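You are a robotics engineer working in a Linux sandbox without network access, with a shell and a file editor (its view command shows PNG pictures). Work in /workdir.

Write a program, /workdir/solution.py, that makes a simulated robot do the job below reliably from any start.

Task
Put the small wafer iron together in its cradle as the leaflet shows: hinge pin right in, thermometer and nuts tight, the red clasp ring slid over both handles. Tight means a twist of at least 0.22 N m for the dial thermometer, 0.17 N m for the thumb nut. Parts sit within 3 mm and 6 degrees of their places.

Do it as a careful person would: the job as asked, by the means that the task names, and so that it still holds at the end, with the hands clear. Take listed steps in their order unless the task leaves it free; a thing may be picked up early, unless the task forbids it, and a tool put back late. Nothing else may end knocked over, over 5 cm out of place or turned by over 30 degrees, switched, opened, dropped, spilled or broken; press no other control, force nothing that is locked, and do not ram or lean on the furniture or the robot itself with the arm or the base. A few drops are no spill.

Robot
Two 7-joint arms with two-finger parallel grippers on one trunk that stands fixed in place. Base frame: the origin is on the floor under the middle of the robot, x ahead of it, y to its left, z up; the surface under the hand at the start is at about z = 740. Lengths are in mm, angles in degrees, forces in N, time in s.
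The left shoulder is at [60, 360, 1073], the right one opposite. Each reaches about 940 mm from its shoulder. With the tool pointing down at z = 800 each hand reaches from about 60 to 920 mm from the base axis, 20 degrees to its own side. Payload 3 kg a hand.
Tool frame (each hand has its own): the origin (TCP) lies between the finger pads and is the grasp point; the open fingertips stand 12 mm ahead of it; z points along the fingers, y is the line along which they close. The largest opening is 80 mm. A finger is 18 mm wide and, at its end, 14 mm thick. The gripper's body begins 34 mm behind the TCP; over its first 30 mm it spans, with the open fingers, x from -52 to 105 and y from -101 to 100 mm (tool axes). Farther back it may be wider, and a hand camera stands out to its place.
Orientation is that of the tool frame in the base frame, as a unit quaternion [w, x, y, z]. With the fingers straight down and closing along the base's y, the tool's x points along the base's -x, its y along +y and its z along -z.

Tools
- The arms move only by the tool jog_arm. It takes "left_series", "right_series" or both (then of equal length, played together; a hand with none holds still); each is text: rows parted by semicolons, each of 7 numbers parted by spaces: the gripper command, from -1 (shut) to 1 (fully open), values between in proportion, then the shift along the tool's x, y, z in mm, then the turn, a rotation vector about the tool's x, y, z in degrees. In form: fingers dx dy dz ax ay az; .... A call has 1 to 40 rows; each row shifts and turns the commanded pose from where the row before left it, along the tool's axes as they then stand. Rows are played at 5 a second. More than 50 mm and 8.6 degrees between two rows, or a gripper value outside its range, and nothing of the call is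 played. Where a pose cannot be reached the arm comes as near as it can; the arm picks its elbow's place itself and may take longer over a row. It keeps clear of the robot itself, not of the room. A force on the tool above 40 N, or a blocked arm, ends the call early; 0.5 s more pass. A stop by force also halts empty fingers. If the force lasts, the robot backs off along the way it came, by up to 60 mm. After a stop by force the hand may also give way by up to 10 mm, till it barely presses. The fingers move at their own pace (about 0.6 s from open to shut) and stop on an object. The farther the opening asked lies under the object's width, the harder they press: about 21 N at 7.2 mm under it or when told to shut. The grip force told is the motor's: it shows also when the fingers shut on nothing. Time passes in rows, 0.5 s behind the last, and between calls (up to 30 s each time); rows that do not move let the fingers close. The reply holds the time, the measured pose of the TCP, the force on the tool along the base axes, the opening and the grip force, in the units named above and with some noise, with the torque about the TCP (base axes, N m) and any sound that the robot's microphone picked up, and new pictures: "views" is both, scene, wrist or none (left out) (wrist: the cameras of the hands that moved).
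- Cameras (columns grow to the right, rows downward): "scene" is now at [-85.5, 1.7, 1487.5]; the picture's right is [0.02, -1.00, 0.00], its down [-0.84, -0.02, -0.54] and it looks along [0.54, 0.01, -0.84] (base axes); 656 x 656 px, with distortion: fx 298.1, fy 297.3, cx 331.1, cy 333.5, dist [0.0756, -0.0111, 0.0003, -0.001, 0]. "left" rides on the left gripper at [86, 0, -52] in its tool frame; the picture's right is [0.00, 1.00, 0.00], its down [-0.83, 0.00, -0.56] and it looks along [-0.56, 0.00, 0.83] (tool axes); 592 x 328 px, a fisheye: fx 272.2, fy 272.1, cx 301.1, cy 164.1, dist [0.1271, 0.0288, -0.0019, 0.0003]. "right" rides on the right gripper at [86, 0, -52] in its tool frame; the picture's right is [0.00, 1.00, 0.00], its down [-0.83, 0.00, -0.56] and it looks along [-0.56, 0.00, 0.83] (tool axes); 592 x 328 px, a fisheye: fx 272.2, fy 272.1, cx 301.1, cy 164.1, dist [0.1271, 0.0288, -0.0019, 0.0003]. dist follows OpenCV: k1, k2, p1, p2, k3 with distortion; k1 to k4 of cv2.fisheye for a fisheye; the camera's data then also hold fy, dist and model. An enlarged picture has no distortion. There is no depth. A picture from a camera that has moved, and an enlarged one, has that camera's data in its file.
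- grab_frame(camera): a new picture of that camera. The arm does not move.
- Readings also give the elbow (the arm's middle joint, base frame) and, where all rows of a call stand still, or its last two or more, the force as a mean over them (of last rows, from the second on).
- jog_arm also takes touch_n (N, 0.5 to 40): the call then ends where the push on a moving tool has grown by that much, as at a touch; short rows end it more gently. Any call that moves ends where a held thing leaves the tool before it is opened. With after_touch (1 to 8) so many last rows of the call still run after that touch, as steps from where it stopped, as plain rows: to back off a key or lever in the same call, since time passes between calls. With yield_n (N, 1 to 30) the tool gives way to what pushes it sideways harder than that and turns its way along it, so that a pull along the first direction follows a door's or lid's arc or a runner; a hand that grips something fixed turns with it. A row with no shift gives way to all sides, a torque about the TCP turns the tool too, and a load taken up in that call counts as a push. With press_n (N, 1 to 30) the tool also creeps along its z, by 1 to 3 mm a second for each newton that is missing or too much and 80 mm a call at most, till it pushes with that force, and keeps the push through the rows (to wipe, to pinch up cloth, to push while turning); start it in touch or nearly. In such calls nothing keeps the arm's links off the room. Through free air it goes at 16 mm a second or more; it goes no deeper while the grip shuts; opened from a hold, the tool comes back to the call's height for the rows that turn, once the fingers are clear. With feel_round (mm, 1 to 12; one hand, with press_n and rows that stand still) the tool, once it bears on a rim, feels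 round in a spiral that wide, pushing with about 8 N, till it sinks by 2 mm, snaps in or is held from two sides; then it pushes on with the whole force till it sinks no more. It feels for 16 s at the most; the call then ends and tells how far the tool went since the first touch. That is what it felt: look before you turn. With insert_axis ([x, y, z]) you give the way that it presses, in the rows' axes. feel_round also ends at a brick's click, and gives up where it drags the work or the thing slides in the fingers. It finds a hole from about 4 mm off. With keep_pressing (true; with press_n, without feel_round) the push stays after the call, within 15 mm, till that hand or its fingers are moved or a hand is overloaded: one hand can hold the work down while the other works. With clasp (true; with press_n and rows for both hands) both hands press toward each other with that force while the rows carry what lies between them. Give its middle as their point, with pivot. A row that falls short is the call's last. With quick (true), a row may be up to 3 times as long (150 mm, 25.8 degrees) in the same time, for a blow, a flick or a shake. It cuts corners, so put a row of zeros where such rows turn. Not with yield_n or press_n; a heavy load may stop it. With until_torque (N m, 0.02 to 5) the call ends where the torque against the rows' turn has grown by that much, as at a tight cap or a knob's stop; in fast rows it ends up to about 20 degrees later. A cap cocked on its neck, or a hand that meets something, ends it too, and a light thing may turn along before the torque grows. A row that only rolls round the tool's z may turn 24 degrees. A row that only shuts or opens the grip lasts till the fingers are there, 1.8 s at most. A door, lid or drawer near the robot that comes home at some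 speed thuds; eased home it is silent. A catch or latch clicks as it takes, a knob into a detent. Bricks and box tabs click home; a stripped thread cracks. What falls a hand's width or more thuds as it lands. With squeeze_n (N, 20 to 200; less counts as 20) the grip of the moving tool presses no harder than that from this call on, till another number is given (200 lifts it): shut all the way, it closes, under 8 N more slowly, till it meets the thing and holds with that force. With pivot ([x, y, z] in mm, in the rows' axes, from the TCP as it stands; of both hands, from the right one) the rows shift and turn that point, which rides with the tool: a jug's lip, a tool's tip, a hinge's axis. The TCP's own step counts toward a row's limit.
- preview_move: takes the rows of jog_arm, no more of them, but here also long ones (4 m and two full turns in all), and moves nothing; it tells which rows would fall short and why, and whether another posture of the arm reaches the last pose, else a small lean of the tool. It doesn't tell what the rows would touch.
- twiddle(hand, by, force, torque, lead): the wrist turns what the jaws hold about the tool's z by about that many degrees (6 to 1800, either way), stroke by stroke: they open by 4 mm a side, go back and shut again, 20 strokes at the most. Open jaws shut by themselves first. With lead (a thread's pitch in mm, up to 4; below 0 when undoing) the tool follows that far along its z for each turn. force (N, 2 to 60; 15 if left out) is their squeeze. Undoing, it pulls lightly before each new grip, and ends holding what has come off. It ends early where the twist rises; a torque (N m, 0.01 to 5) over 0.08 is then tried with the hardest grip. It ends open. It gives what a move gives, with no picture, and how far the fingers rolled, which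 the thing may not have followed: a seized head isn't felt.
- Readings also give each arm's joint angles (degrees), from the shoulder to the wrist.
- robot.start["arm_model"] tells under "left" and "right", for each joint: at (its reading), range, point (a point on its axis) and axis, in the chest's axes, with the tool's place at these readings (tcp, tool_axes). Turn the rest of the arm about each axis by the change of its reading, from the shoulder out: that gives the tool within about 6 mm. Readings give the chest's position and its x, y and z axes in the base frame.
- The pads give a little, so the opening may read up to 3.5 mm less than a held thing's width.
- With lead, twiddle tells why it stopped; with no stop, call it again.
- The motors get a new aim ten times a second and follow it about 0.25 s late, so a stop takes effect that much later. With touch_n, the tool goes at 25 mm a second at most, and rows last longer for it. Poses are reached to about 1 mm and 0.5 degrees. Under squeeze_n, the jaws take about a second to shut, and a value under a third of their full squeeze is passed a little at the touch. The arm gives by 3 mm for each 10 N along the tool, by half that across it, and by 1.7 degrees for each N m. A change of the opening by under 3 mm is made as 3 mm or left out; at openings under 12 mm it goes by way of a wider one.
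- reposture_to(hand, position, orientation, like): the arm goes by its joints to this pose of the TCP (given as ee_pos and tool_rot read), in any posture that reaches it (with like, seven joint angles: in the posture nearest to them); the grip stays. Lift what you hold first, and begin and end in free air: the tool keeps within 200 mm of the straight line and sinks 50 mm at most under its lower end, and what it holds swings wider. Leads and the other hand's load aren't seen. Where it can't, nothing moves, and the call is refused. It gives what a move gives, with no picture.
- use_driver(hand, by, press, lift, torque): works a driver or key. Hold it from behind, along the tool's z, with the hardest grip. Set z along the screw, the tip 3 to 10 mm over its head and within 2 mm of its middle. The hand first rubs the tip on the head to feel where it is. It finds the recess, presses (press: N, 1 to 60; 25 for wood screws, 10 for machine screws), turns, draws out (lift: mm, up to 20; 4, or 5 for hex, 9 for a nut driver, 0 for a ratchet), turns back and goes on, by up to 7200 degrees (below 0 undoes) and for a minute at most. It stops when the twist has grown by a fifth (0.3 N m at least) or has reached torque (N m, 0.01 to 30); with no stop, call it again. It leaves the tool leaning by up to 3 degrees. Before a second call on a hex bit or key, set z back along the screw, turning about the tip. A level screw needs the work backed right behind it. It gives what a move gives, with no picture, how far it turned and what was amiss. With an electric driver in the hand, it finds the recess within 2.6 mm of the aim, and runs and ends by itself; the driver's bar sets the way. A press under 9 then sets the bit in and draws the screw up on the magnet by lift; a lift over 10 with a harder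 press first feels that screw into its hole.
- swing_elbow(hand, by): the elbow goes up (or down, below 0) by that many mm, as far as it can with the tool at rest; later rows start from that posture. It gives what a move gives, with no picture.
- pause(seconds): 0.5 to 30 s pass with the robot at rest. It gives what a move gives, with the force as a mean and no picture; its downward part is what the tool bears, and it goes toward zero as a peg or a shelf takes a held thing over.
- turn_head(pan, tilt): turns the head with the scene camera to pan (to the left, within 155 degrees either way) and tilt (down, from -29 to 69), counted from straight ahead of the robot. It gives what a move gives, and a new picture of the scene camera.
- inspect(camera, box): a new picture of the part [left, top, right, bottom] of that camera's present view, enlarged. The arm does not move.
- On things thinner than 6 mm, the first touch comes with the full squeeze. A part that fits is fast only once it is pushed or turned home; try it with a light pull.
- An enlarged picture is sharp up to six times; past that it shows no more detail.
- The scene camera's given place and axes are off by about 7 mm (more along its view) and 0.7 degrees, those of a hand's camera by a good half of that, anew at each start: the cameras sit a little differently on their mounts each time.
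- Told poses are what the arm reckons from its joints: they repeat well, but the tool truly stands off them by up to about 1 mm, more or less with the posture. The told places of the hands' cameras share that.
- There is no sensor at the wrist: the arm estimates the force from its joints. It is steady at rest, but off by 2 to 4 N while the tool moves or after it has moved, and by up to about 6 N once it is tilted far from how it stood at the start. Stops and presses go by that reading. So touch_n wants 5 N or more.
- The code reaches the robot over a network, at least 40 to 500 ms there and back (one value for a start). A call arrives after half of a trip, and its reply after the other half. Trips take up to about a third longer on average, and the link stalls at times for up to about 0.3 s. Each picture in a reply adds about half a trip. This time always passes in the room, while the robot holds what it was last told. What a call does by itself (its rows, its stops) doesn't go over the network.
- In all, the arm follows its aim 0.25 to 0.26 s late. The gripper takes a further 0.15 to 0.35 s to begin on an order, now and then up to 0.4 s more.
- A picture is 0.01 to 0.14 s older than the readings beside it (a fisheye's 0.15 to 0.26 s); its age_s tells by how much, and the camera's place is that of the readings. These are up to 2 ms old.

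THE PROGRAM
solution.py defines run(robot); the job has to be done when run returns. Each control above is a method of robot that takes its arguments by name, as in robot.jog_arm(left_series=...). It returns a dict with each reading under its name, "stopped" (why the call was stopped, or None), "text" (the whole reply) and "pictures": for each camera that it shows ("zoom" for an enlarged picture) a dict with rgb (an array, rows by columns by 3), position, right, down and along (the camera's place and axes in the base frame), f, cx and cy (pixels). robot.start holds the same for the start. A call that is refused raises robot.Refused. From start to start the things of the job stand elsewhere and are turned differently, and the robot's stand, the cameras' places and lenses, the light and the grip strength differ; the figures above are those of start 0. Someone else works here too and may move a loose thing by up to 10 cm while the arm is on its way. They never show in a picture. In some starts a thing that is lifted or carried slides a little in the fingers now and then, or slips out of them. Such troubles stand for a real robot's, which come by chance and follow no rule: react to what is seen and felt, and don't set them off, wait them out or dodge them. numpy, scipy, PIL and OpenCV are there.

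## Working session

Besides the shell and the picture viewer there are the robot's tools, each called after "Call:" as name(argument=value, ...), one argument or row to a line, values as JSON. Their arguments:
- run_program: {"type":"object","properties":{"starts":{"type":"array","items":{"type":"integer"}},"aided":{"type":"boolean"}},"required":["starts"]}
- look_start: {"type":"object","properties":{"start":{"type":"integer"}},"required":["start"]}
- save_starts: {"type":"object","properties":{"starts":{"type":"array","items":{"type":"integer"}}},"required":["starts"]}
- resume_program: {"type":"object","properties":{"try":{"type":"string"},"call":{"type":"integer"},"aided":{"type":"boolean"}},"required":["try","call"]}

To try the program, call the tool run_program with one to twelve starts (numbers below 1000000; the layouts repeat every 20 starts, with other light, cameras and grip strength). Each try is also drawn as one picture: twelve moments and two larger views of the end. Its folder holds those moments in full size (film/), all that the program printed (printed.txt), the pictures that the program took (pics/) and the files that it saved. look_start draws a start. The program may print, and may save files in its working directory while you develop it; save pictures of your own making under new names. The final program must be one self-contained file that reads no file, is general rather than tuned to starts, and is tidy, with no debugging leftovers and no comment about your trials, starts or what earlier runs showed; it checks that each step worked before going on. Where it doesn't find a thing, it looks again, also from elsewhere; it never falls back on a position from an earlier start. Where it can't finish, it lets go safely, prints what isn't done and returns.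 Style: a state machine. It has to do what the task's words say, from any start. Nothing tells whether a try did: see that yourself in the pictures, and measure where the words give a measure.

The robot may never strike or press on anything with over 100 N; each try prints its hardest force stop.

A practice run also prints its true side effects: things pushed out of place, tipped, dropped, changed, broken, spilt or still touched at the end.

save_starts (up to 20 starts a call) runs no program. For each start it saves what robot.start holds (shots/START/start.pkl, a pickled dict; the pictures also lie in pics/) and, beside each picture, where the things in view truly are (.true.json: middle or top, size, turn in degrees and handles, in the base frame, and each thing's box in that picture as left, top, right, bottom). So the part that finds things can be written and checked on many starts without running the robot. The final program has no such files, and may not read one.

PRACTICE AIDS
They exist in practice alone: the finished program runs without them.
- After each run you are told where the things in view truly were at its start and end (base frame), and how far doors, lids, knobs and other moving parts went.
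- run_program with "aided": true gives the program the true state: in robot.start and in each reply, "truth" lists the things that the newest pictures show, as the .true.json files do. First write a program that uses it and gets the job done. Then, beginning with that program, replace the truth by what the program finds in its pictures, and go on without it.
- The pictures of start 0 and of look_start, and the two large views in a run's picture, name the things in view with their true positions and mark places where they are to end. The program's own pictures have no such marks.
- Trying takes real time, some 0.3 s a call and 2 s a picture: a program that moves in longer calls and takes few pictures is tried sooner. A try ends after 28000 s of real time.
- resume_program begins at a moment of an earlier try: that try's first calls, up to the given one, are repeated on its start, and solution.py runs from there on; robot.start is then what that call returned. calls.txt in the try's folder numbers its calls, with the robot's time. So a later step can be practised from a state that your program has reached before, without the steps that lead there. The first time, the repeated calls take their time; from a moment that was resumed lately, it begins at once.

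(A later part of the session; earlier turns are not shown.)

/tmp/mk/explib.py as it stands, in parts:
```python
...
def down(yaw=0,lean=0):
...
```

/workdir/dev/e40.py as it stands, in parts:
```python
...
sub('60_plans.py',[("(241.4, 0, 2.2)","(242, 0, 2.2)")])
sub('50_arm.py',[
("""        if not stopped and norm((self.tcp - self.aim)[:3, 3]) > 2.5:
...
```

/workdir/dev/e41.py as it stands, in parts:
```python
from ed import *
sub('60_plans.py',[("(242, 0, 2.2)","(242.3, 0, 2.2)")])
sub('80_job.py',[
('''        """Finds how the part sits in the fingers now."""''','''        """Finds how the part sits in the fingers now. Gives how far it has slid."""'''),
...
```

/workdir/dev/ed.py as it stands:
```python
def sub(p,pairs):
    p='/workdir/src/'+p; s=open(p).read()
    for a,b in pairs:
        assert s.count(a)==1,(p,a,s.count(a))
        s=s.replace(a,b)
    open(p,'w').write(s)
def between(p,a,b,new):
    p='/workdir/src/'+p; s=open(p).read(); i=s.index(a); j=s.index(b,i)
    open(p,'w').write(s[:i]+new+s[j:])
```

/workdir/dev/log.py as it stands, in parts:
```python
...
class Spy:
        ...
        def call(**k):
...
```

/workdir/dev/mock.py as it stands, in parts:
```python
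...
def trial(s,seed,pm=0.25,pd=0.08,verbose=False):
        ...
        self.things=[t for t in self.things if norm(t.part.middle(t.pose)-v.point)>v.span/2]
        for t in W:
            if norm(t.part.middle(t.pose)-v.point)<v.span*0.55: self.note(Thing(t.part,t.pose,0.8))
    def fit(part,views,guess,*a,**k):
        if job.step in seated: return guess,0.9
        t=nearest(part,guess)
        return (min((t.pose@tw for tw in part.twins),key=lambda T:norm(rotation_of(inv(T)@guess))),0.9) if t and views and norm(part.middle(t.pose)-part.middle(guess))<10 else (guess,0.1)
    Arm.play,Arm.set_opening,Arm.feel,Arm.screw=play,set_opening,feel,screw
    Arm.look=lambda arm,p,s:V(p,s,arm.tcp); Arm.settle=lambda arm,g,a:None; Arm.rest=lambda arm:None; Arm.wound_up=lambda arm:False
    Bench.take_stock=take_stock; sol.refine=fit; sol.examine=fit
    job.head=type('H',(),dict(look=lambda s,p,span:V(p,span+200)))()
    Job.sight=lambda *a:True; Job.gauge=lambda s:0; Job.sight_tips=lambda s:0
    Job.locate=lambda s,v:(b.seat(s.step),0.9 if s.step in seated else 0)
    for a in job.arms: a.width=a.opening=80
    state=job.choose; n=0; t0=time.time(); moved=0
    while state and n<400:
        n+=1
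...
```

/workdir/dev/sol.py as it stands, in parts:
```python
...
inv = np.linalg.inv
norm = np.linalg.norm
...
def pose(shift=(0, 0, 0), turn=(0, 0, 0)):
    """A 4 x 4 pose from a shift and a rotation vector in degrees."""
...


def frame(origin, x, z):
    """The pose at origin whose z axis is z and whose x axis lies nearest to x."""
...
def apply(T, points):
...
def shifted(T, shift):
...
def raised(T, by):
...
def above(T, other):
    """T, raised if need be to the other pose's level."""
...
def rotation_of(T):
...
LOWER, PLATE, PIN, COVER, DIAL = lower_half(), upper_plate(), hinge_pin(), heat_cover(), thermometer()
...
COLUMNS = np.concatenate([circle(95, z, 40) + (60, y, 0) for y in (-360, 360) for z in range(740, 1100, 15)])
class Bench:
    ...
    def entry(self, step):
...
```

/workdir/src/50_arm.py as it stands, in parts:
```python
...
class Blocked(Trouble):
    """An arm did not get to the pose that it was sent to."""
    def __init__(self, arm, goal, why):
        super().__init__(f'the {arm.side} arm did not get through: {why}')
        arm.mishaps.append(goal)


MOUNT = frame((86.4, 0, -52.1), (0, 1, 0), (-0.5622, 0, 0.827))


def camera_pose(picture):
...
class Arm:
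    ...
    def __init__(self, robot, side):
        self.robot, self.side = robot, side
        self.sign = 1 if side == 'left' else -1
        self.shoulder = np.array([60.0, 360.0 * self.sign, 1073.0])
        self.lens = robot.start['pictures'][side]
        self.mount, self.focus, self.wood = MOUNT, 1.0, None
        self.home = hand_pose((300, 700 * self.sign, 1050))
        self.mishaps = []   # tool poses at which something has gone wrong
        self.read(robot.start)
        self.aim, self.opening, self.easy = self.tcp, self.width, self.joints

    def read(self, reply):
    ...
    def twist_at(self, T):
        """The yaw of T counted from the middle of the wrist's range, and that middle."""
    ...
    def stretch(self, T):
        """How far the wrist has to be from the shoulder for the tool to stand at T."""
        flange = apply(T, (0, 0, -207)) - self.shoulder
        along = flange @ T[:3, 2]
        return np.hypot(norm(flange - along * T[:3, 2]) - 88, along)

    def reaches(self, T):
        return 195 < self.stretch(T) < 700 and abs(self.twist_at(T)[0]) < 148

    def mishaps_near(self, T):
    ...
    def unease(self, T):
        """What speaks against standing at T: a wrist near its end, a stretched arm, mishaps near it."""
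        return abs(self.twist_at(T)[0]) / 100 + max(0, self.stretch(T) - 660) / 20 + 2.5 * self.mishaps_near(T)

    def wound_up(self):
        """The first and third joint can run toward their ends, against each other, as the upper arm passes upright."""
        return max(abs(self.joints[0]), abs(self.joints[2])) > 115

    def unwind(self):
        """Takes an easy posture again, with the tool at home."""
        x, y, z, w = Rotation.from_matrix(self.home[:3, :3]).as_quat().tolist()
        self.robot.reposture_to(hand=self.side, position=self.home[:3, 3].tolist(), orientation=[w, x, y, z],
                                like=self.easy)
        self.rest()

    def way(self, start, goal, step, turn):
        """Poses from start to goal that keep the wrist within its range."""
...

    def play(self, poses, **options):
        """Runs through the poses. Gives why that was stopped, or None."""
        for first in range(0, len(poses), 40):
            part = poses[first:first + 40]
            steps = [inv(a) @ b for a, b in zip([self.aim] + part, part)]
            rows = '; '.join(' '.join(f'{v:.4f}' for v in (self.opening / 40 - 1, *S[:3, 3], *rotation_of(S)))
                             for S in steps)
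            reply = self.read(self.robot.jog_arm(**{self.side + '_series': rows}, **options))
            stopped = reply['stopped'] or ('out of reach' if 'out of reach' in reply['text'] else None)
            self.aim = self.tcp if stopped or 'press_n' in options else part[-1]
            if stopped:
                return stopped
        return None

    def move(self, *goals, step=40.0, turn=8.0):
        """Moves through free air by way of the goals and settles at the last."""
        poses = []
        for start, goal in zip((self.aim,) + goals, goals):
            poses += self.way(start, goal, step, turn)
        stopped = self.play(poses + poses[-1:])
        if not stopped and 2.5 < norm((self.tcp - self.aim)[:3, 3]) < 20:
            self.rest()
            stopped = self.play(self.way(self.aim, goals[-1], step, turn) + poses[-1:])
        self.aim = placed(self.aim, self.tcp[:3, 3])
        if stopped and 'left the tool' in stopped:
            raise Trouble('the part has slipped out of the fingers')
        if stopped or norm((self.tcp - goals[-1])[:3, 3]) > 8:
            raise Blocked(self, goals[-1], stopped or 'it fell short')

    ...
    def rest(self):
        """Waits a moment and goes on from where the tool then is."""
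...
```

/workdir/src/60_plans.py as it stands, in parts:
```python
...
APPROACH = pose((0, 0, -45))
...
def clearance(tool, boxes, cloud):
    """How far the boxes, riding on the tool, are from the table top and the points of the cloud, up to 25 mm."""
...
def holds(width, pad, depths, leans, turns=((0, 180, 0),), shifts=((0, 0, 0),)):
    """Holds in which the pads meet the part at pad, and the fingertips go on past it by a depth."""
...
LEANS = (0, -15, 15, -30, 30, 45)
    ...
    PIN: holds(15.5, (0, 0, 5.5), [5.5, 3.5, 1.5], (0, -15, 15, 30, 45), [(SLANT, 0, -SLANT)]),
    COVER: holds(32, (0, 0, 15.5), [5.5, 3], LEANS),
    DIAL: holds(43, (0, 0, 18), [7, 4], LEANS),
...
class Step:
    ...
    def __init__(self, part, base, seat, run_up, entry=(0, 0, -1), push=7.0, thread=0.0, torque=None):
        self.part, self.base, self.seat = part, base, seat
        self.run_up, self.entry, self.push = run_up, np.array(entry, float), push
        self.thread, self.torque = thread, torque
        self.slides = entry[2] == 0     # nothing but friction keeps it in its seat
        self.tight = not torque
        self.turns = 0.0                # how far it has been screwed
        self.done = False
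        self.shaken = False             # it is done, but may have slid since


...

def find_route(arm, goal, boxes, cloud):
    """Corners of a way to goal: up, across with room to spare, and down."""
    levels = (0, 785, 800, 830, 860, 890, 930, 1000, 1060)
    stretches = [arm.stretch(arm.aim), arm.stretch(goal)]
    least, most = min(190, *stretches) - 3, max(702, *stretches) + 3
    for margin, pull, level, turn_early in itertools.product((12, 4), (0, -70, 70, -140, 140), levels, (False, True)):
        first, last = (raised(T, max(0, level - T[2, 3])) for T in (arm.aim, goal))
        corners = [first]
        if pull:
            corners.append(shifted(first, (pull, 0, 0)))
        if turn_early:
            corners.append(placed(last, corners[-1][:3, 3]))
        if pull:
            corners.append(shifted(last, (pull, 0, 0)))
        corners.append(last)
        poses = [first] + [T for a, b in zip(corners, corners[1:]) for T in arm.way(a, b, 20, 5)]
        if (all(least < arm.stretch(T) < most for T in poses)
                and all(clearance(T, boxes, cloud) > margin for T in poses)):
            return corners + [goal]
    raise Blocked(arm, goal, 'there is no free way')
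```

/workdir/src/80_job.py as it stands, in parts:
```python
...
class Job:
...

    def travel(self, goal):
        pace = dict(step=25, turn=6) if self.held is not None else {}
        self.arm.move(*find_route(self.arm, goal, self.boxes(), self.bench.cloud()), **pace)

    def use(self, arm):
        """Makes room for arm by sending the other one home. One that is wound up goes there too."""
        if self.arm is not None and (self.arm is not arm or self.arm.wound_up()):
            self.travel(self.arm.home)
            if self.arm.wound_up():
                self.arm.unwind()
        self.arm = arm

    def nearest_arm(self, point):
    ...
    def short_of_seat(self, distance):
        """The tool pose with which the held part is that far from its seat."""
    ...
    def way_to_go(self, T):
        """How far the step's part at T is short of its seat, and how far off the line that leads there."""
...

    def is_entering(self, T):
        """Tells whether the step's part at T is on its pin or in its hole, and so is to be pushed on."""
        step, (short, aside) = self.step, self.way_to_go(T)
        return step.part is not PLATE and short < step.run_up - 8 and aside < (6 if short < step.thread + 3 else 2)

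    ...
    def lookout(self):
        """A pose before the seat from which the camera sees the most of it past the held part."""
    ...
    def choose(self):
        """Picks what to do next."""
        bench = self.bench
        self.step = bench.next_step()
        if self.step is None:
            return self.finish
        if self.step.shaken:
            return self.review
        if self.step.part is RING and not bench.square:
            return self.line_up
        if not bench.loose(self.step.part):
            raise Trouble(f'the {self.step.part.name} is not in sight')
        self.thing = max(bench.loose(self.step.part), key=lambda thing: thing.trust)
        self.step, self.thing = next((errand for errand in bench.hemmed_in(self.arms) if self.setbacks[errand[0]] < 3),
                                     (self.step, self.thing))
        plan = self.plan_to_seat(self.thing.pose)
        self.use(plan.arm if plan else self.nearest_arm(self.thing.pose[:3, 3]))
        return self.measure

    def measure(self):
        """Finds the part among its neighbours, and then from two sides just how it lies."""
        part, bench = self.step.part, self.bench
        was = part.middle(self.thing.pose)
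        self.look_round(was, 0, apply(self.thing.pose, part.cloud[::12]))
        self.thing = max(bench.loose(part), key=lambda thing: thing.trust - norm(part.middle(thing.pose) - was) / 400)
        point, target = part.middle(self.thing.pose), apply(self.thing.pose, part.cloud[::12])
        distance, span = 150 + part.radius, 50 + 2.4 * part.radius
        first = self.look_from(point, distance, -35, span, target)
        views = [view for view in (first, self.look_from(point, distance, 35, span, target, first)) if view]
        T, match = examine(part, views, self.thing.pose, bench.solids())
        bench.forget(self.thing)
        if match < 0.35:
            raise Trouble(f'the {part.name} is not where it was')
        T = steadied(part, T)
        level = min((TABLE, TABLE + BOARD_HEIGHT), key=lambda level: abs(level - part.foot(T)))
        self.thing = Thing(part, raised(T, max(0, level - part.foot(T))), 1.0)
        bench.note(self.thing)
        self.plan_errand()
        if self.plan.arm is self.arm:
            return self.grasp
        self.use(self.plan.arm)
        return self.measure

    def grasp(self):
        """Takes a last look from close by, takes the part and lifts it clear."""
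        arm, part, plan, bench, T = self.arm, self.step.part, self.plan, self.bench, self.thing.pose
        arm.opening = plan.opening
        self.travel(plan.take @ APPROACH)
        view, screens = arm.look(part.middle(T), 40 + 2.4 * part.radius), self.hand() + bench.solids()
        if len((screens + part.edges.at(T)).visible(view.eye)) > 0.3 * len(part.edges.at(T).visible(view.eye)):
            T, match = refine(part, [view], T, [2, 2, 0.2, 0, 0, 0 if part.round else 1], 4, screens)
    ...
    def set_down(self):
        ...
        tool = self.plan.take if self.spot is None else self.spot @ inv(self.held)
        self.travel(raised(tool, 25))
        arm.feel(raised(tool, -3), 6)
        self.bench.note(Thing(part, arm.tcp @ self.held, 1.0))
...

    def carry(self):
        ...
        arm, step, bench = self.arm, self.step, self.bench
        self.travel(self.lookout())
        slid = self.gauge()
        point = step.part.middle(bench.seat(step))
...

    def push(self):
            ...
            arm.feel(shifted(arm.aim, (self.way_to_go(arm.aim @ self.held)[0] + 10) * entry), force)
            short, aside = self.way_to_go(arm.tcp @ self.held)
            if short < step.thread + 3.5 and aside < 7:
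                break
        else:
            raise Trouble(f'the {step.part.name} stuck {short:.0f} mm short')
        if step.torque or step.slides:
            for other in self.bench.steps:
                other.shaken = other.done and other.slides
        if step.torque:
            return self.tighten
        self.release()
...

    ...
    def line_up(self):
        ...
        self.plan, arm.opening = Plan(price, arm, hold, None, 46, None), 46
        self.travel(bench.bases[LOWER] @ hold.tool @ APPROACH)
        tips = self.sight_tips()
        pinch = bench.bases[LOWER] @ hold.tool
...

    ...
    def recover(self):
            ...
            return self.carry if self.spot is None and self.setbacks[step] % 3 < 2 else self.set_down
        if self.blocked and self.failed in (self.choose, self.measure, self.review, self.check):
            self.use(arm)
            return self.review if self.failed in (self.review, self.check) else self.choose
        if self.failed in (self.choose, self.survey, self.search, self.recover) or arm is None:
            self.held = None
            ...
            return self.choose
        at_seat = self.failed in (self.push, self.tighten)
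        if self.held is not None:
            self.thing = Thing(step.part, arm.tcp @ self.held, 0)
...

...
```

```bash
cd /workdir; cat runs/033_start91/printed.txt | cut -c1-900; cat runs/033_start91/calls.txt | cut -c1-200
```

```text
13 rows {'stopped': None, 'every row is in reach': '', 'truth': [{'name': 'upper baking plate', 'centre': [524.0, -24.0, 766.0], 'size': [368.0, 143.0, 51.0], 'yaw': 99.0, 'tilt': 0, 'foot_top_z': [740.0, 791.0]}, {'name': 'hinge pin', 'centre': [561.0, -317.0, 756.0], 'size': [15.0, 15.0, 70.0], 'yaw': -92.0, 'tilt': 90, 'foot_top_z': [748.0, 763.0]}, {'name': 'heat cover', 'centre': [851.0, 227.0, 751.0], 'size': [135.0, 135.0, 22.0], 'yaw': 51.0, 'tilt': 0, 'foot_top_z': [740.0, 762.0]}, {'name': 'handle grip', 'centre': [693.0, -384.0, 747.0], 'size': [108.0, 30.0, 14.0], 'yaw': 93.0, 'tilt': 0, 'foot_top_z': [740.0, 754.0]}, {'name': 'clasp ring', 'centre': [458.0, -428.0, 747.0], 'size': [14.0, 24.0, 27.0], 'yaw': 167.0, 'tilt': 90, 'foot_top_z': [740.0, 754.0]}, {'name': 'heat spacer', 'centre': [805.0, -155.0, 745.0], 'size': [16.0, 16.0, 10.0], 'yaw': 174.0, 'tilt': 0, 'foot_top
[80.0, 65.1, -15.5, 60.2, -19.4, 50.9, 90.9]
11 rows {'stopped': None, 'every row is in reach': '', 'truth': [{'name': 'upper baking plate', 'centre': [524.0, -24.0, 766.0], 'size': [368.0, 143.0, 51.0], 'yaw': 99.0, 'tilt': 0, 'foot_top_z': [740.0, 791.0]}, {'name': 'hinge pin', 'centre': [561.0, -317.0, 756.0], 'size': [15.0, 15.0, 70.0], 'yaw': -92.0, 'tilt': 90, 'foot_top_z': [748.0, 763.0]}, {'name': 'heat cover', 'centre': [851.0, 227.0, 751.0], 'size': [135.0, 135.0, 22.0], 'yaw': 51.0, 'tilt': 0, 'foot_top_z': [740.0, 762.0]}, {'name': 'handle grip', 'centre': [693.0, -384.0, 747.0], 'size': [108.0, 30.0, 14.0], 'yaw': 93.0, 'tilt': 0, 'foot_top_z':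 [740.0, 754.0]}, {'name': 'clasp ring', 'centre': [458.0, -428.0, 747.0], 'size': [14.0, 24.0, 27.0], 'yaw': 167.0, 'tilt': 90, 'foot_top_z': [740.0, 754.0]}, {'name': 'heat spacer', 'centre': [805.0, -155.0, 745.0], 'size': [16.0, 16.0, 10.0], 'yaw': 174.0, 'tilt': 0, 'foot_top
31 rows {'stopped': None, 'every row is in reach': '', 'truth': [{'name': 'upper baking plate', 'centre': [524.0, -24.0, 766.0], 'size': [368.0, 143.0, 51.0], 'yaw': 99.0, 'tilt': 0, 'foot_top_z': [740.0, 791.0]}, {'name': 'hinge pin', 'centre': [561.0, -317.0, 756.0], 'size': [15.0, 15.0, 70.0], 'yaw': -92.0, 'tilt': 90, 'foot_top_z': [748.0, 763.0]}, {'name': 'heat cover', 'centre': [851.0, 227.0, 751.0], 'size': [135.0, 135.0, 22.0], 'yaw': 51.0, 'tilt': 0, 'foot_top_z': [740.0, 762.0]}, {'name': 'handle grip', 'centre': [693.0, -384.0, 747.0], 'size': [108.0, 30.0, 14.0], 'yaw': 93.0, 'tilt': 0, 'foot_top_z': [740.0, 754.0]}, {'name': 'clasp ring', 'centre': [458.0, -428.0, 747.0], 'size': [14.0, 24.0, 27.0], 'yaw': 167.0, 'tilt': 90, 'foot_top_z': [740.0, 754.0]}, {'name': 'heat spacer', 'centre': [805.0, -155.0, 745.0], 'size': [16.0, 16.0, 10.0], 'yaw': 174.0, 'tilt': 0, 'foot_top
2 rows {'stopped': None, 'every row is in reach': '', 'truth': [{'name': 'upper baking plate', 'centre': [524.0, -24.0, 766.0], 'size': [368.0, 143.0, 51.0], 'yaw': 99.0, 'tilt': 0, 'foot_top_z': [740.0, 791.0]}, {'name': 'hinge pin', 'centre': [561.0, -317.0, 756.0], 'size': [15.0, 15.0, 70.0], 'yaw': -92.0, 'tilt': 90, 'foot_top_z': [748.0, 763.0]}, {'name': 'heat cover', 'centre': [851.0, 227.0, 751.0], 'size': [135.0, 135.0, 22.0], 'yaw': 51.0, 'tilt': 0, 'foot_top_z': [740.0, 762.0]}, {'name': 'handle grip', 'centre': [693.0, -384.0, 747.0], 'size': [108.0, 30.0, 14.0], 'yaw': 93.0, 'tilt': 0, 'foot_top_z':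 [740.0, 754.0]}, {'name': 'clasp ring', 'centre': [458.0, -428.0, 747.0], 'size': [14.0, 24.0, 27.0], 'yaw': 167.0, 'tilt': 90, 'foot_top_z': [740.0, 754.0]}, {'name': 'heat spacer', 'centre': [805.0, -155.0, 745.0], 'size': [16.0, 16.0, 10.0], 'yaw': 174.0, 'tilt': 0, 'foot_top_
13 rows {'stopped': None, 'every row is in reach': '', 'truth': [{'name': 'upper baking plate', 'centre': [524.0, -24.0, 766.0], 'size': [368.0, 143.0, 51.0], 'yaw': 99.0, 'tilt': 0, 'foot_top_z': [740.0, 791.0]}, {'name': 'hinge pin', 'centre': [561.0, -317.0, 756.0], 'size': [15.0, 15.0, 70.0], 'yaw': -92.0, 'tilt': 90, 'foot_top_z': [748.0, 763.0]}, {'name': 'heat cover', 'centre': [851.0, 227.0, 751.0], 'size': [135.0, 135.0, 22.0], 'yaw': 51.0, 'tilt': 0, 'foot_top_z': [740.0, 762.0]}, {'name': 'handle grip', 'centre': [693.0, -384.0, 747.0], 'size': [108.0, 30.0, 14.0], 'yaw': 93.0, 'tilt': 0, 'foot_top_z': [740.0, 754.0]}, {'name': 'clasp ring', 'centre': [458.0, -428.0, 747.0], 'size': [14.0, 24.0, 27.0], 'yaw': 167.0, 'tilt': 90, 'foot_top_z': [740.0, 754.0]}, {'name': 'heat spacer', 'centre': [805.0, -155.0, 745.0], 'size': [16.0, 16.0, 10.0], 'yaw': 174.0, 'tilt': 0, 'foot_top
15 rows {'stopped': None, 'truth': [{'name': 'upper baking plate', 'centre': [524.0, -24.0, 766.0], 'size': [368.0, 143.0, 51.0], 'yaw': 99.0, 'tilt': 0, 'foot_top_z': [740.0, 791.0]}, {'name': 'hinge pin', 'centre': [561.0, -317.0, 756.0], 'size': [15.0, 15.0, 70.0], 'yaw': -92.0, 'tilt': 90, 'foot_top_z': [748.0, 763.0]}, {'name': 'heat cover', 'centre': [851.0, 227.0, 751.0], 'size': [135.0, 135.0, 22.0], 'yaw': 51.0, 'tilt': 0, 'foot_top_z': [740.0, 762.0]}, {'name': 'handle grip', 'centre': [693.0, -384.0, 747.0], 'size': [108.0, 30.0, 14.0], 'yaw': 93.0, 'tilt': 0, 'foot_top_z': [740.0, 754.0]}, {'name':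 'clasp ring', 'centre': [458.0, -428.0, 747.0], 'size': [14.0, 24.0, 27.0], 'yaw': 167.0, 'tilt': 90, 'foot_top_z': [740.0, 754.0]}, {'name': 'heat spacer', 'centre': [805.0, -155.0, 745.0], 'size': [16.0, 16.0, 10.0], 'yaw': 174.0, 'tilt': 0, 'foot_top_z': [740.0, 750.0]}, {'name'
13 rows {'stopped': None, 'every row is in reach': '', 'truth': [{'name': 'upper baking plate', 'centre': [524.0, -24.0, 766.0], 'size': [368.0, 143.0, 51.0], 'yaw': 99.0, 'tilt': 0, 'foot_top_z': [740.0, 791.0]}, {'name': 'hinge pin', 'centre': [561.0, -317.0, 756.0], 'size': [15.0, 15.0, 70.0], 'yaw': -92.0, 'tilt': 90, 'foot_top_z': [748.0, 763.0]}, {'name': 'heat cover', 'centre': [851.0, 227.0, 751.0], 'size': [135.0, 135.0, 22.0], 'yaw': 51.0, 'tilt': 0, 'foot_top_z': [740.0, 762.0]}, {'name': 'handle grip', 'centre': [693.0, -384.0, 747.0], 'size': [108.0, 30.0, 14.0], 'yaw': 93.0, 'tilt': 0, 'foot_top_z': [740.0, 754.0]}, {'name': 'clasp ring', 'centre': [458.0, -428.0, 747.0], 'size': [14.0, 24.0, 27.0], 'yaw': 167.0, 'tilt': 90, 'foot_top_z': [740.0, 754.0]}, {'name': 'heat spacer', 'centre': [805.0, -155.0, 745.0], 'size': [16.0, 16.0, 10.0], 'yaw': 174.0, 'tilt': 0, 'foot_top
Traceback (most recent call last):
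  File "solution.py", line 1883, in run
    if HOOK: state=HOOK(job,state)
                   ~~~~^^^^^^^^^^^
  File "solution.py", line 1914, in HOOK
    L.move(up,shifted(up,(140,0,0)),shifted(L.home,(140,0,0)),L.home)
    ~~~~~~^^^^^^^^^^^^^^^^^^^^^^^^^^^^^^^^^^^^^^^^^^^^^^^^^^^^^^^^^^^
  File "solution.py", line 808, in move
    raise Blocked(self, goals[-1], stopped or 'it fell short')
<run_path>.Blocked: the left arm did not get through: out of reach

1 4.3 s jog_arm
2 7.5 s jog_arm
3 7.8 s preview_move
4 16.7 s jog_arm
5 17.0 s preview_move
6 17.3 s preview_move
7 17.6 s preview_move
8 17.9 s preview_move
9 18.2 s preview_move
10 18.5 s preview_move
11 21.2 s jog_arm
```

```bash
cd /workdir; for d in runs/031_* runs/032_*; do echo -n "$(basename $d): "; grep -E "^== (review|push|tighten) |best hinge pin" $d/log.txt | awk '/^== review hinge/{printf " R"; next} /^== push hinge/{printf " P"; next} /^== push clasp/{printf " |ring|"; next} /^== tighten/{printf " |%s|", $3; next} /best hinge pin/{ n=split($0,a,"["); s=a[n]; gsub(/\]/,"",s); split(s,b," "); if ($0 ~ /\] \[[ 0-9.-]*\]$/) printf "(%s)", b[1]}'; echo; done
```

```text
031_start57:  P P(0.4) |thermometer| R(0.9) |thumb| R(2.1) P(0.4) |thumb| R(1.2) |ring| R(1.1)
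031_start66:  P(1.4) |thermometer| R(0.4) |thumb| R(0.4) |thumb| R(0.7) |ring| R(1.1)
031_start70:  P(0.1) |thermometer| R(0.4) |thumb| R(0.8) |thumb| R(2.5) P(1.) |ring| |ring| R(0.5)
031_start71:  P(2.) P(1.) |thermometer| R(0.8) |thumb| R(2.4) P(0.9) |thumb| R(1.8) P(0.7) |ring| |ring| R(-0.5)
031_start80:  P(1.6) |thermometer| R(0.2) |thumb| R(0.8) |thumb| R(2.3) P(0.4) |ring| R(0.4)
031_start81:  P(0.5) |thermometer| R(2.2) P(1.) |thumb| R(0.) |thumb| R(0.8) |ring| R(0.9)
031_start82:  P(0.4) |thermometer| R(1.6) P(0.9) |thumb| R(0.1) |thumb| R(2.4) P(1.5) |ring| R(0.3)
031_start83:  P(0.7) |thermometer| R(0.5) |thumb| R(1.4) P(1.5) |thumb| R(0.3) |ring| |ring| |ring| |ring| |ring| R(0.6)
031_start84:  P(1.2) |thermometer| R(-0.) |thumb| R(0.5) |thumb| R(1.2) |ring| R(0.8)
031_start85:  P(0.2) |thermometer| R(-0.3) |thumb| R(0.5) |thumb| R R(1.5) P(0.3) |ring| |ring| R(0.6)
031_start88:  P(1.1) |thermometer| R(-0.5) |thumb| R(1.5) P(0.9) |thumb| R(1.2) P(1.2) |ring| R(-0.5)
031_start89:  P(1.2) |thermometer| R(0.3) |thumb| R(0.5) |thumb| R(1.6) P(1.1) |ring| |ring| R(0.)
032_start86:  P(1.) |thermometer| R(-0.6) |thumb| R(1.) |thumb| R(3.7) P(0.7) |ring| R(0.2)
032_start87:  P(1.) |thermometer| R(0.1) |thumb| R(0.6) |thumb| R(2.7) P(1.2) |ring| R(-0.4)
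032_start90:  P(0.7) |thermometer| R(1.4) P(1.) |thumb| R(0.9) |thumb| R(2.4) P(0.4) |ring| |ring| R(-0.3)
032_start91:  P(0.3) |thermometer| R(0.4) |thumb| R(1.2) P(0.5) |thumb| R(0.)
032_start92:  P(1.1) |thermometer| R(0.3) |thumb| R(1.2) |thumb| R(2.4) P(0.9) |ring| R(0.)
032_start93:  P(1.1) |thermometer| R(1.)
032_start94:  P(1.4) |thermometer| R(1.5) P(0.9) |thumb| R(1.3) P(1.2) |thumb| R(0.8) |ring| R(0.9)
032_start95:  P(0.1) |thermometer| R(0.5) |thumb| R(0.8) |thumb| R(0.7) |ring| R(0.8)
032_start96:  P(0.9) |thermometer| R(0.3) |thumb| R(2.) P(0.7) |thumb| R(1.2) P(0.7) |ring| R(0.1)
032_start97:  P(0.6) |thermometer| R(0.6) |thumb| R(2.4) P(0.4) |thumb| R(1.1) |ring| R(1.4) P(0.5)
032_start98:  P(0.7) |thermometer| R(0.9) |thumb| R(2.4) P(0.8) |thumb| R(-0.5) |ring| R(-0.1)
032_start99:  P(0.2) |thermometer| R(0.1) |thumb| R(1.5) P(1.1) |thumb| R(1.) |ring| R(1.1)
```

```bash
cd /workdir; grep -l "out of reach" runs/03[012]_*/log.txt; grep -h "out of reach" runs/03[012]_*/log.txt | cut -c1-60,150-420 | head -30
```

```text
runs/030_start58/log.txt
runs/030_start59/log.txt
runs/030_start71/log.txt
runs/032_start91/log.txt
runs/032_start93/log.txt
!! trouble the left arm did not get through: out of reach
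!! trouble the left arm did not get through: out of reach
  #167 t=358 r n24 [749.7 -57.4 889.1] err [  1.4  -52.24  3t of reach, approached as far as the arm can: row 19 (row 19: joint 1 at its end (1 is at the shoulder); short by 5.0 mm and 0.0 degrees)
!! trouble the right arm did not get through: out of reach
  #170 t=361 r n6 [750.  -57.  888.7] err [  1.7  -51.84  33 of reach, approached as far as the arm can: row 2 (row 2: joint 1 at its end (1 is at the shoulder); short by 19.0 mm and 1.0 degrees)
!! trouble the right arm did not get through: out of reach
  #189 t=400 r n25 [751.7 -59.  891.7] err [  3.06 -55.08  3t of reach, approached as far as the arm can: row 20 (row 20: joint 1 at its end (1 is at the shoulder); short by 8.0 mm and 1.0 degrees)
!! trouble the right arm did not get through: out of reach
  #192 t=403 r n6 [751.6 -58.6 889.9] err [  2.96 -54.68  36 of reach, approached as far as the arm can: row 2 (row 2: joint 1 at its end (1 is at the shoulder); short by 20.0 mm and 1.0 degrees)
!! trouble the right arm did not get through: out of reach
  #162 t=390 r n21 [743.9 -49.9 865.9] err [  0.72 -25.19  -ht hand out of reach, approached as far as the arm can: row 19 (row 19: joint 1 at its end (1 is at the shoulder); short by 24.0 mm and 2.0 degrees)
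!! trouble the right arm did not get through: out of reach
  #351 t=1259 r n24 [ 416.8 -418.4  791.1] err [0.97 0.78 1. right hand out of reach, approached as far as the arm can: row 22 (row 22: joint 5 at its end (1 is at the shoulder); short by 2.0 mm and 3.0 degrees)
!! trouble the right arm did not get through: out of reach
  #154 t=421 l n33 [ 384.8 -368.1  899.9] err [   84.8 -1068 0.1 left hand out of reach, approached as far as the arm can: row 4 (row 4: the arm would meet the other arm; short by 31.0 mm and 0.0 degrees)
!! trouble the left arm did not get through: out of reach
  #157 t=424 l n30 [ 385.1 -368.   899.9] err [   85.1 -1068 0.1 left hand out of reach, approached as far as the arm can: row 1 (row 1: the arm would meet the other arm; short by 30.0 mm and 0.0 degrees)
!! trouble the left arm did not get through: out of reach
  #160 t=428 l n30 [ 385.1 -368.   899.9] err [   85.1 -1068 0.1 left hand out of reach, approached as far as the arm can: row 1 (row 1: the arm would meet the other arm; short by 30.0 mm and 0.0 degrees)
!! trouble the left arm did not get through: out of reach
  #163 t=431 l n30 [ 385.1 -368.   899.9] err [   85.1 -1068 0.1 left hand out of reach, approached as far as the arm can: row 1 (row 1: the arm would meet the other arm; short by 30.0 mm and 0.0 degrees)
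!! trouble the left arm did not get through: out of reach
  #166 t=434 l n30 [ 385.1 -368.   899.9] err [   85.1 -1068 0.1 left hand out of reach, approached as far as the arm can: row 1 (row 1: the arm would meet the other arm; short by 30.0 mm and 0.0 degrees)
!! trouble the left arm did not get through: out of reach
  #169 t=437 l n30 [ 385.1 -368.   899.9] err [   85.1 -1068 0.0 left hand out of reach, approached as far as the arm can: row 1 (row 1: the arm would meet the other arm; short by 30.0 mm and 0.0 degrees)
!! trouble the left arm did not get through: out of reach
```

```bash
cd /workdir; cp -r src dev/src_v2; cd dev; python3 - <<'EOF'
from ed import *
sub('50_arm.py',[
("""        arm.mishaps.append(goal)
""","""        arm.mishaps.append(goal)
        arm.was_blocked = True
"""),
("""        self.mishaps = []   # tool poses at which something has gone wrong
""","""        self.mishaps = []   # tool poses at which something has gone wrong
        self.was_blocked = False
"""),
("""    def reaches(self, T):
        return 195 < self.stretch(T) < 700 and abs(self.twist_at(T)[0]) < 148
""","""    def room(self, T):
        \"\"\"How far the wrist is from the other arm's shoulder with the tool at T.\"\"\"
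        return norm(apply(T, FLANGE) - self.shoulder * (1, -1, 1))

    def reaches(self, T):
        return 195 < self.stretch(T) < 700 and abs(self.twist_at(T)[0]) < 148 and self.room(T) > 250
"""),
("flange = apply(T, (0, 0, -207)) - self.shoulder","flange = apply(T, FLANGE) - self.shoulder"),
("""MOUNT = frame((86.4, 0, -52.1), (0, 1, 0), (-0.5622, 0, 0.827))
""","""MOUNT = frame((86.4, 0, -52.1), (0, 1, 0), (-0.5622, 0, 0.827))
FLANGE = (0, 0, -207)
"""),
("""        \"\"\"What speaks against standing at T: a wrist near its end, a stretched arm, mishaps near it.\"\"\"
        return abs(self.twist_at(T)[0]) / 100 + max(0, self.stretch(T) - 660) / 20 + 2.5 * self.mishaps_near(T)

    def wound_up(self):
        \"\"\"The first and third joint can run toward their ends, against each other, as the upper arm passes upright.\"\"\"
        return max(abs(self.joints[0]), abs(self.joints[2])) > 115
""","""        \"\"\"What speaks against standing at T: a wrist near its end, a stretched arm, the other arm, mishaps.\"\"\"
        return (abs(self.twist_at(T)[0]) / 100 + max(0, self.stretch(T) - 660) / 20
                + max(0, 330 - self.room(T)) / 25 + 2.5 * self.mishaps_near(T))

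    def is_cramped(self):
        \"\"\"The first and third joint can run toward their ends, against each other, when the upper arm is upright.\"\"\"
        return self.was_blocked or max(abs(self.joints[0]), abs(self.joints[2])) > 115
"""),
("""                                like=self.easy)
        self.rest()
""","""                                like=self.easy)
        self.was_blocked = False
        self.rest()
"""),
("""    def play(self, poses, **options):
        \"\"\"Runs through the poses. Gives why that was stopped, or None.\"\"\"
        for first in range(0, len(poses), 40):
            part = poses[first:first + 40]
            steps = [inv(a) @ b for a, b in zip([self.aim] + part, part)]
            rows = '; '.join(' '.join(f'{v:.4f}' for v in (self.opening / 40 - 1, *S[:3, 3], *rotation_of(S)))
                             for S in steps)
            reply = self.read(self.robot.jog_arm(**{self.side + '_series': rows}, **options))
""","""    def way_through(self, goals, step, turn):
        return [T for start, goal in zip([self.aim, *goals], goals) for T in self.way(start, goal, step, turn)]

    def series(self, poses):
        \"\"\"The rows that lead through the poses, as the argument of a call.\"\"\"
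        steps = [inv(a) @ b for a, b in zip([self.aim] + poses, poses)]
        rows = [' '.join(f'{v:.4f}' for v in (self.opening / 40 - 1, *S[:3, 3], *rotation_of(S))) for S in steps]
        return {self.side + '_series': '; '.join(rows)}

    def can_follow(self, *goals):
        reply = self.robot.preview_move(**self.series(self.way_through(goals, 120, 24)[:40]))
        return 'every row is in reach' in reply['text']

    def play(self, poses, **options):
        \"\"\"Runs through the poses. Gives why that was stopped, or None.\"\"\"
        for first in range(0, len(poses), 40):
            part = poses[first:first + 40]
            reply = self.read(self.robot.jog_arm(**self.series(part), **options))
"""),
("""        poses = []
        for start, goal in zip((self.aim,) + goals, goals):
            poses += self.way(start, goal, step, turn)
        stopped""","""        poses = self.way_through(goals, step, turn)
        stopped"""),
])
sub('60_plans.py',[
("    COVER: holds(32, (0, 0, 15.5), [5.5, 3], LEANS),","    COVER: holds(32, (0, 0, 15.5), [5.5, 3], (0, -15, 15)) + holds(32, (0, 0, 17.5), [4.5], (-30, 30, 45)),"),
("""        self.tight = not torque
""","""        self.tight = not torque         # as far as the hand can feel, it needs no more pushing or screwing
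"""),
("""def find_route(arm, goal, boxes, cloud):
    \"\"\"Corners of a way to goal: up, across with room to spare, and down.\"\"\"
""","""def routes(arm, goal, boxes, cloud):
    \"\"\"Different ways to goal, each as its corners: up, across with room to spare, and down.\"\"\"
"""),
("""    for margin, pull, level, turn_early in itertools.product((12, 4), (0, -70, 70, -140, 140), levels, (False, True)):
        first""","""    given = set()
    for margin, pull, level, turn_early in itertools.product((12, 4), (0, -70, 70, -140, 140), levels, (False, True)):
        kind = pull, level > 900, turn_early
        if kind in given:
            continue
        first"""),
("""            return corners + [goal]
    raise Blocked(arm, goal, 'there is no free way')""","""            given.add(kind)
            yield corners + [goal]"""),
])
sub('80_job.py',[
("""    def travel(self, goal):
        pace = dict(step=25, turn=6) if self.held is not None else {}
        self.arm.move(*find_route(self.arm, goal, self.boxes(), self.bench.cloud()), **pace)

    def use(self, arm):
        \"\"\"Makes room for arm by sending the other one home. One that is wound up goes there too.\"\"\"
        if self.arm is not None and (self.arm is not arm or self.arm.wound_up()):
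            self.travel(self.arm.home)
            if self.arm.wound_up():
                self.arm.unwind()
        self.arm = arm
""","""    def travel(self, goal, *onward):
        \"\"\"Takes the working hand to goal, by a way from which the arm can go on through the poses onward.\"\"\"
        arm, boxes, cloud = self.arm, self.boxes(), self.bench.cloud()
        if min(clearance(T, boxes, COLUMNS) for T in (arm.aim, goal)) < 12:    # the arm itself keeps off them
            cloud = cloud[cloud[:, 0] > COLUMNS[:, 0].max()]
        for route in routes(arm, goal, boxes, cloud):
            if arm.can_follow(*route, *onward):
                return arm.move(*route) if self.held is None else arm.move(*route, step=25, turn=6)
        raise Blocked(arm, goal, 'there is no free way')

    def use(self, arm):
        \"\"\"Makes room for arm by sending the other one home. One that is cramped goes there too, to unwind.\"\"\"
        out = self.arm
        if out is not None and (out is not arm or out.is_cramped()):
            try:
                self.travel(out.home)
            except Blocked:
                out.move(above(out.aim, out.home))
            if out.is_cramped():
                out.unwind()
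        self.arm = arm
"""),
("""    def is_entering(self, T):""","""    def is_at_seat(self, T):
        short, aside = self.way_to_go(T)
        return -5 < short < self.step.run_up and aside < 12

    def is_entering(self, T):"""),
("self.use(plan.arm if plan else self.nearest_arm(self.thing.pose[:3, 3]))","self.use(plan.arm if plan and plan.price < 8 else self.nearest_arm(self.thing.pose[:3, 3]))"),
("""        if self.plan.arm is self.arm:
            return self.grasp
        self.use(self.plan.arm)
        return self.measure
""","""        same_arm = self.plan.arm is self.arm
        self.use(self.plan.arm)
        return self.grasp if same_arm else self.measure
"""),
("""        self.travel(plan.take @ APPROACH)
""","""        self.travel(plan.take @ APPROACH, plan.take, raised(plan.take, 25))
"""),
("""        self.travel(raised(tool, 25))
""","""        self.travel(raised(tool, 25), tool)
"""),
("""        self.travel(self.lookout())
""","""        self.travel(self.lookout(), self.short_of_seat(step.run_up), self.short_of_seat(0))
"""),
("""        if step.torque or step.slides:
            for other in self.bench.steps:
                other.shaken = other.done and other.slides
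""","""        for other in self.bench.steps:
            if other.done and other.slides and (step.torque or step.slides):
                other.shaken, other.tight = True, not step.torque   # screwing walks it out by more than shows
"""),
("""        self.travel(bench.bases[LOWER] @ hold.tool @ APPROACH)
""","""        self.travel(bench.bases[LOWER] @ hold.tool @ APPROACH, bench.bases[LOWER] @ hold.tool)
"""),
("""            short, aside = self.way_to_go(arm.tcp @ self.held)
            if short < step.run_up and aside < 12:
                arm.move(shifted(arm.aim, (short - step.run_up) * self.bench.entry(step)), step=4)
""","""            if self.is_at_seat(arm.tcp @ self.held):
                short = self.way_to_go(arm.tcp @ self.held)[0]
                arm.move(shifted(arm.aim, (short - step.run_up) * self.bench.entry(step)), step=4)
"""),
("""        if self.blocked and self.failed in (self.choose, self.measure, self.review, self.check):
            self.use(arm)
            return self.review if self.failed in (self.review, self.check) else self.choose
""","""        at_seat = (self.failed in (self.push, self.tighten)
                   or self.failed == self.grasp and self.is_at_seat(self.thing.pose))
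        if self.blocked and self.failed in (self.choose, self.measure, self.grasp, self.review, self.check):
            self.held = None
            self.use(arm)
            return self.review if at_seat or self.failed in (self.review, self.check) else self.choose
"""),
("""        at_seat = self.failed in (self.push, self.tighten)
        if self.held is not None:""","""        if self.held is not None:"""),
])
EOF
cd /workdir; sed -i 's/Arm.wound_up=lambda arm:False/Arm.is_cramped=lambda arm:False; Arm.can_follow=lambda arm,*g:True/' dev/mock.py; dev/build.sh log.py; nproc; time (for k in "0 1 2 3 4" "5 6 7 8 9" "10 11 12 13 14" "15 16 17 18 19"; do python3 dev/mock.py 0 $k & done; wait)
```

```text
2
5 0 OK 30s relay handle grip 1 30 (array([492.,  -4.]), array([0., 0., 1.]))
15 0 OK 30s 
0 0 OK 32s 
10 0 OK 41s relay clasp ring 8 23.6 (array([492.,  -4.]), array([-1. ,  0. , -0.2]))
6 0 OK 30s relay thermometer 1 43 (array([582.,  16.]), array([0., 0., 1.]))
16 0 OK 30s 
1 0 OK 38s relay spacer 1 16.8 (array([392., -44.]), array([0., 0., 1.]))
7 0 OK 27s relay thermometer 2 43 (array([622., -64.]), array([0., 0., 1.]))
17 0 OK 30s 
11 0 OK 53s relay spacer 3 16.8 (array([582.,  16.]), array([0., 0., 1.])); relay spacer 2 16.8 (array([622.,  76.]), array([0., 0., 1.])); relay clasp ring 8 23.6 (array([542., -14.]), array([-1. ,  0. , -0.2]))
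2 0 OK 34s 
18 0 OK 40s relay spacer 1 16.8 (array([522., -14.]), array([0., 0., 1.]))
3 0 OK 30s 
8 0 OK 48s relay spacer 1 16.8 (array([422.,  36.]), array([0., 0., 1.])); relay handle grip 3 30 (array([422., 486.]), array([0., 0., 1.]))
12 0 OK 43s relay spacer 3 16.8 (array([382., -14.]), array([0., 0., 1.]))
13 0 OK 30s relay thermometer 0 43 (array([572., -14.]), array([0., 0., 1.]))
4 0 OK 35s 
19 0 OK 41s relay spacer 1 16.8 (array([432., -14.]), array([0., 0., 1.]))
9 0 OK 36s relay spacer 1 16.8 (array([522.,  36.]), array([0., 0., 1.]))
14 0 OK 18s 
real	3m5.832s
user	5m53.939s
sys	0m1.662s
```

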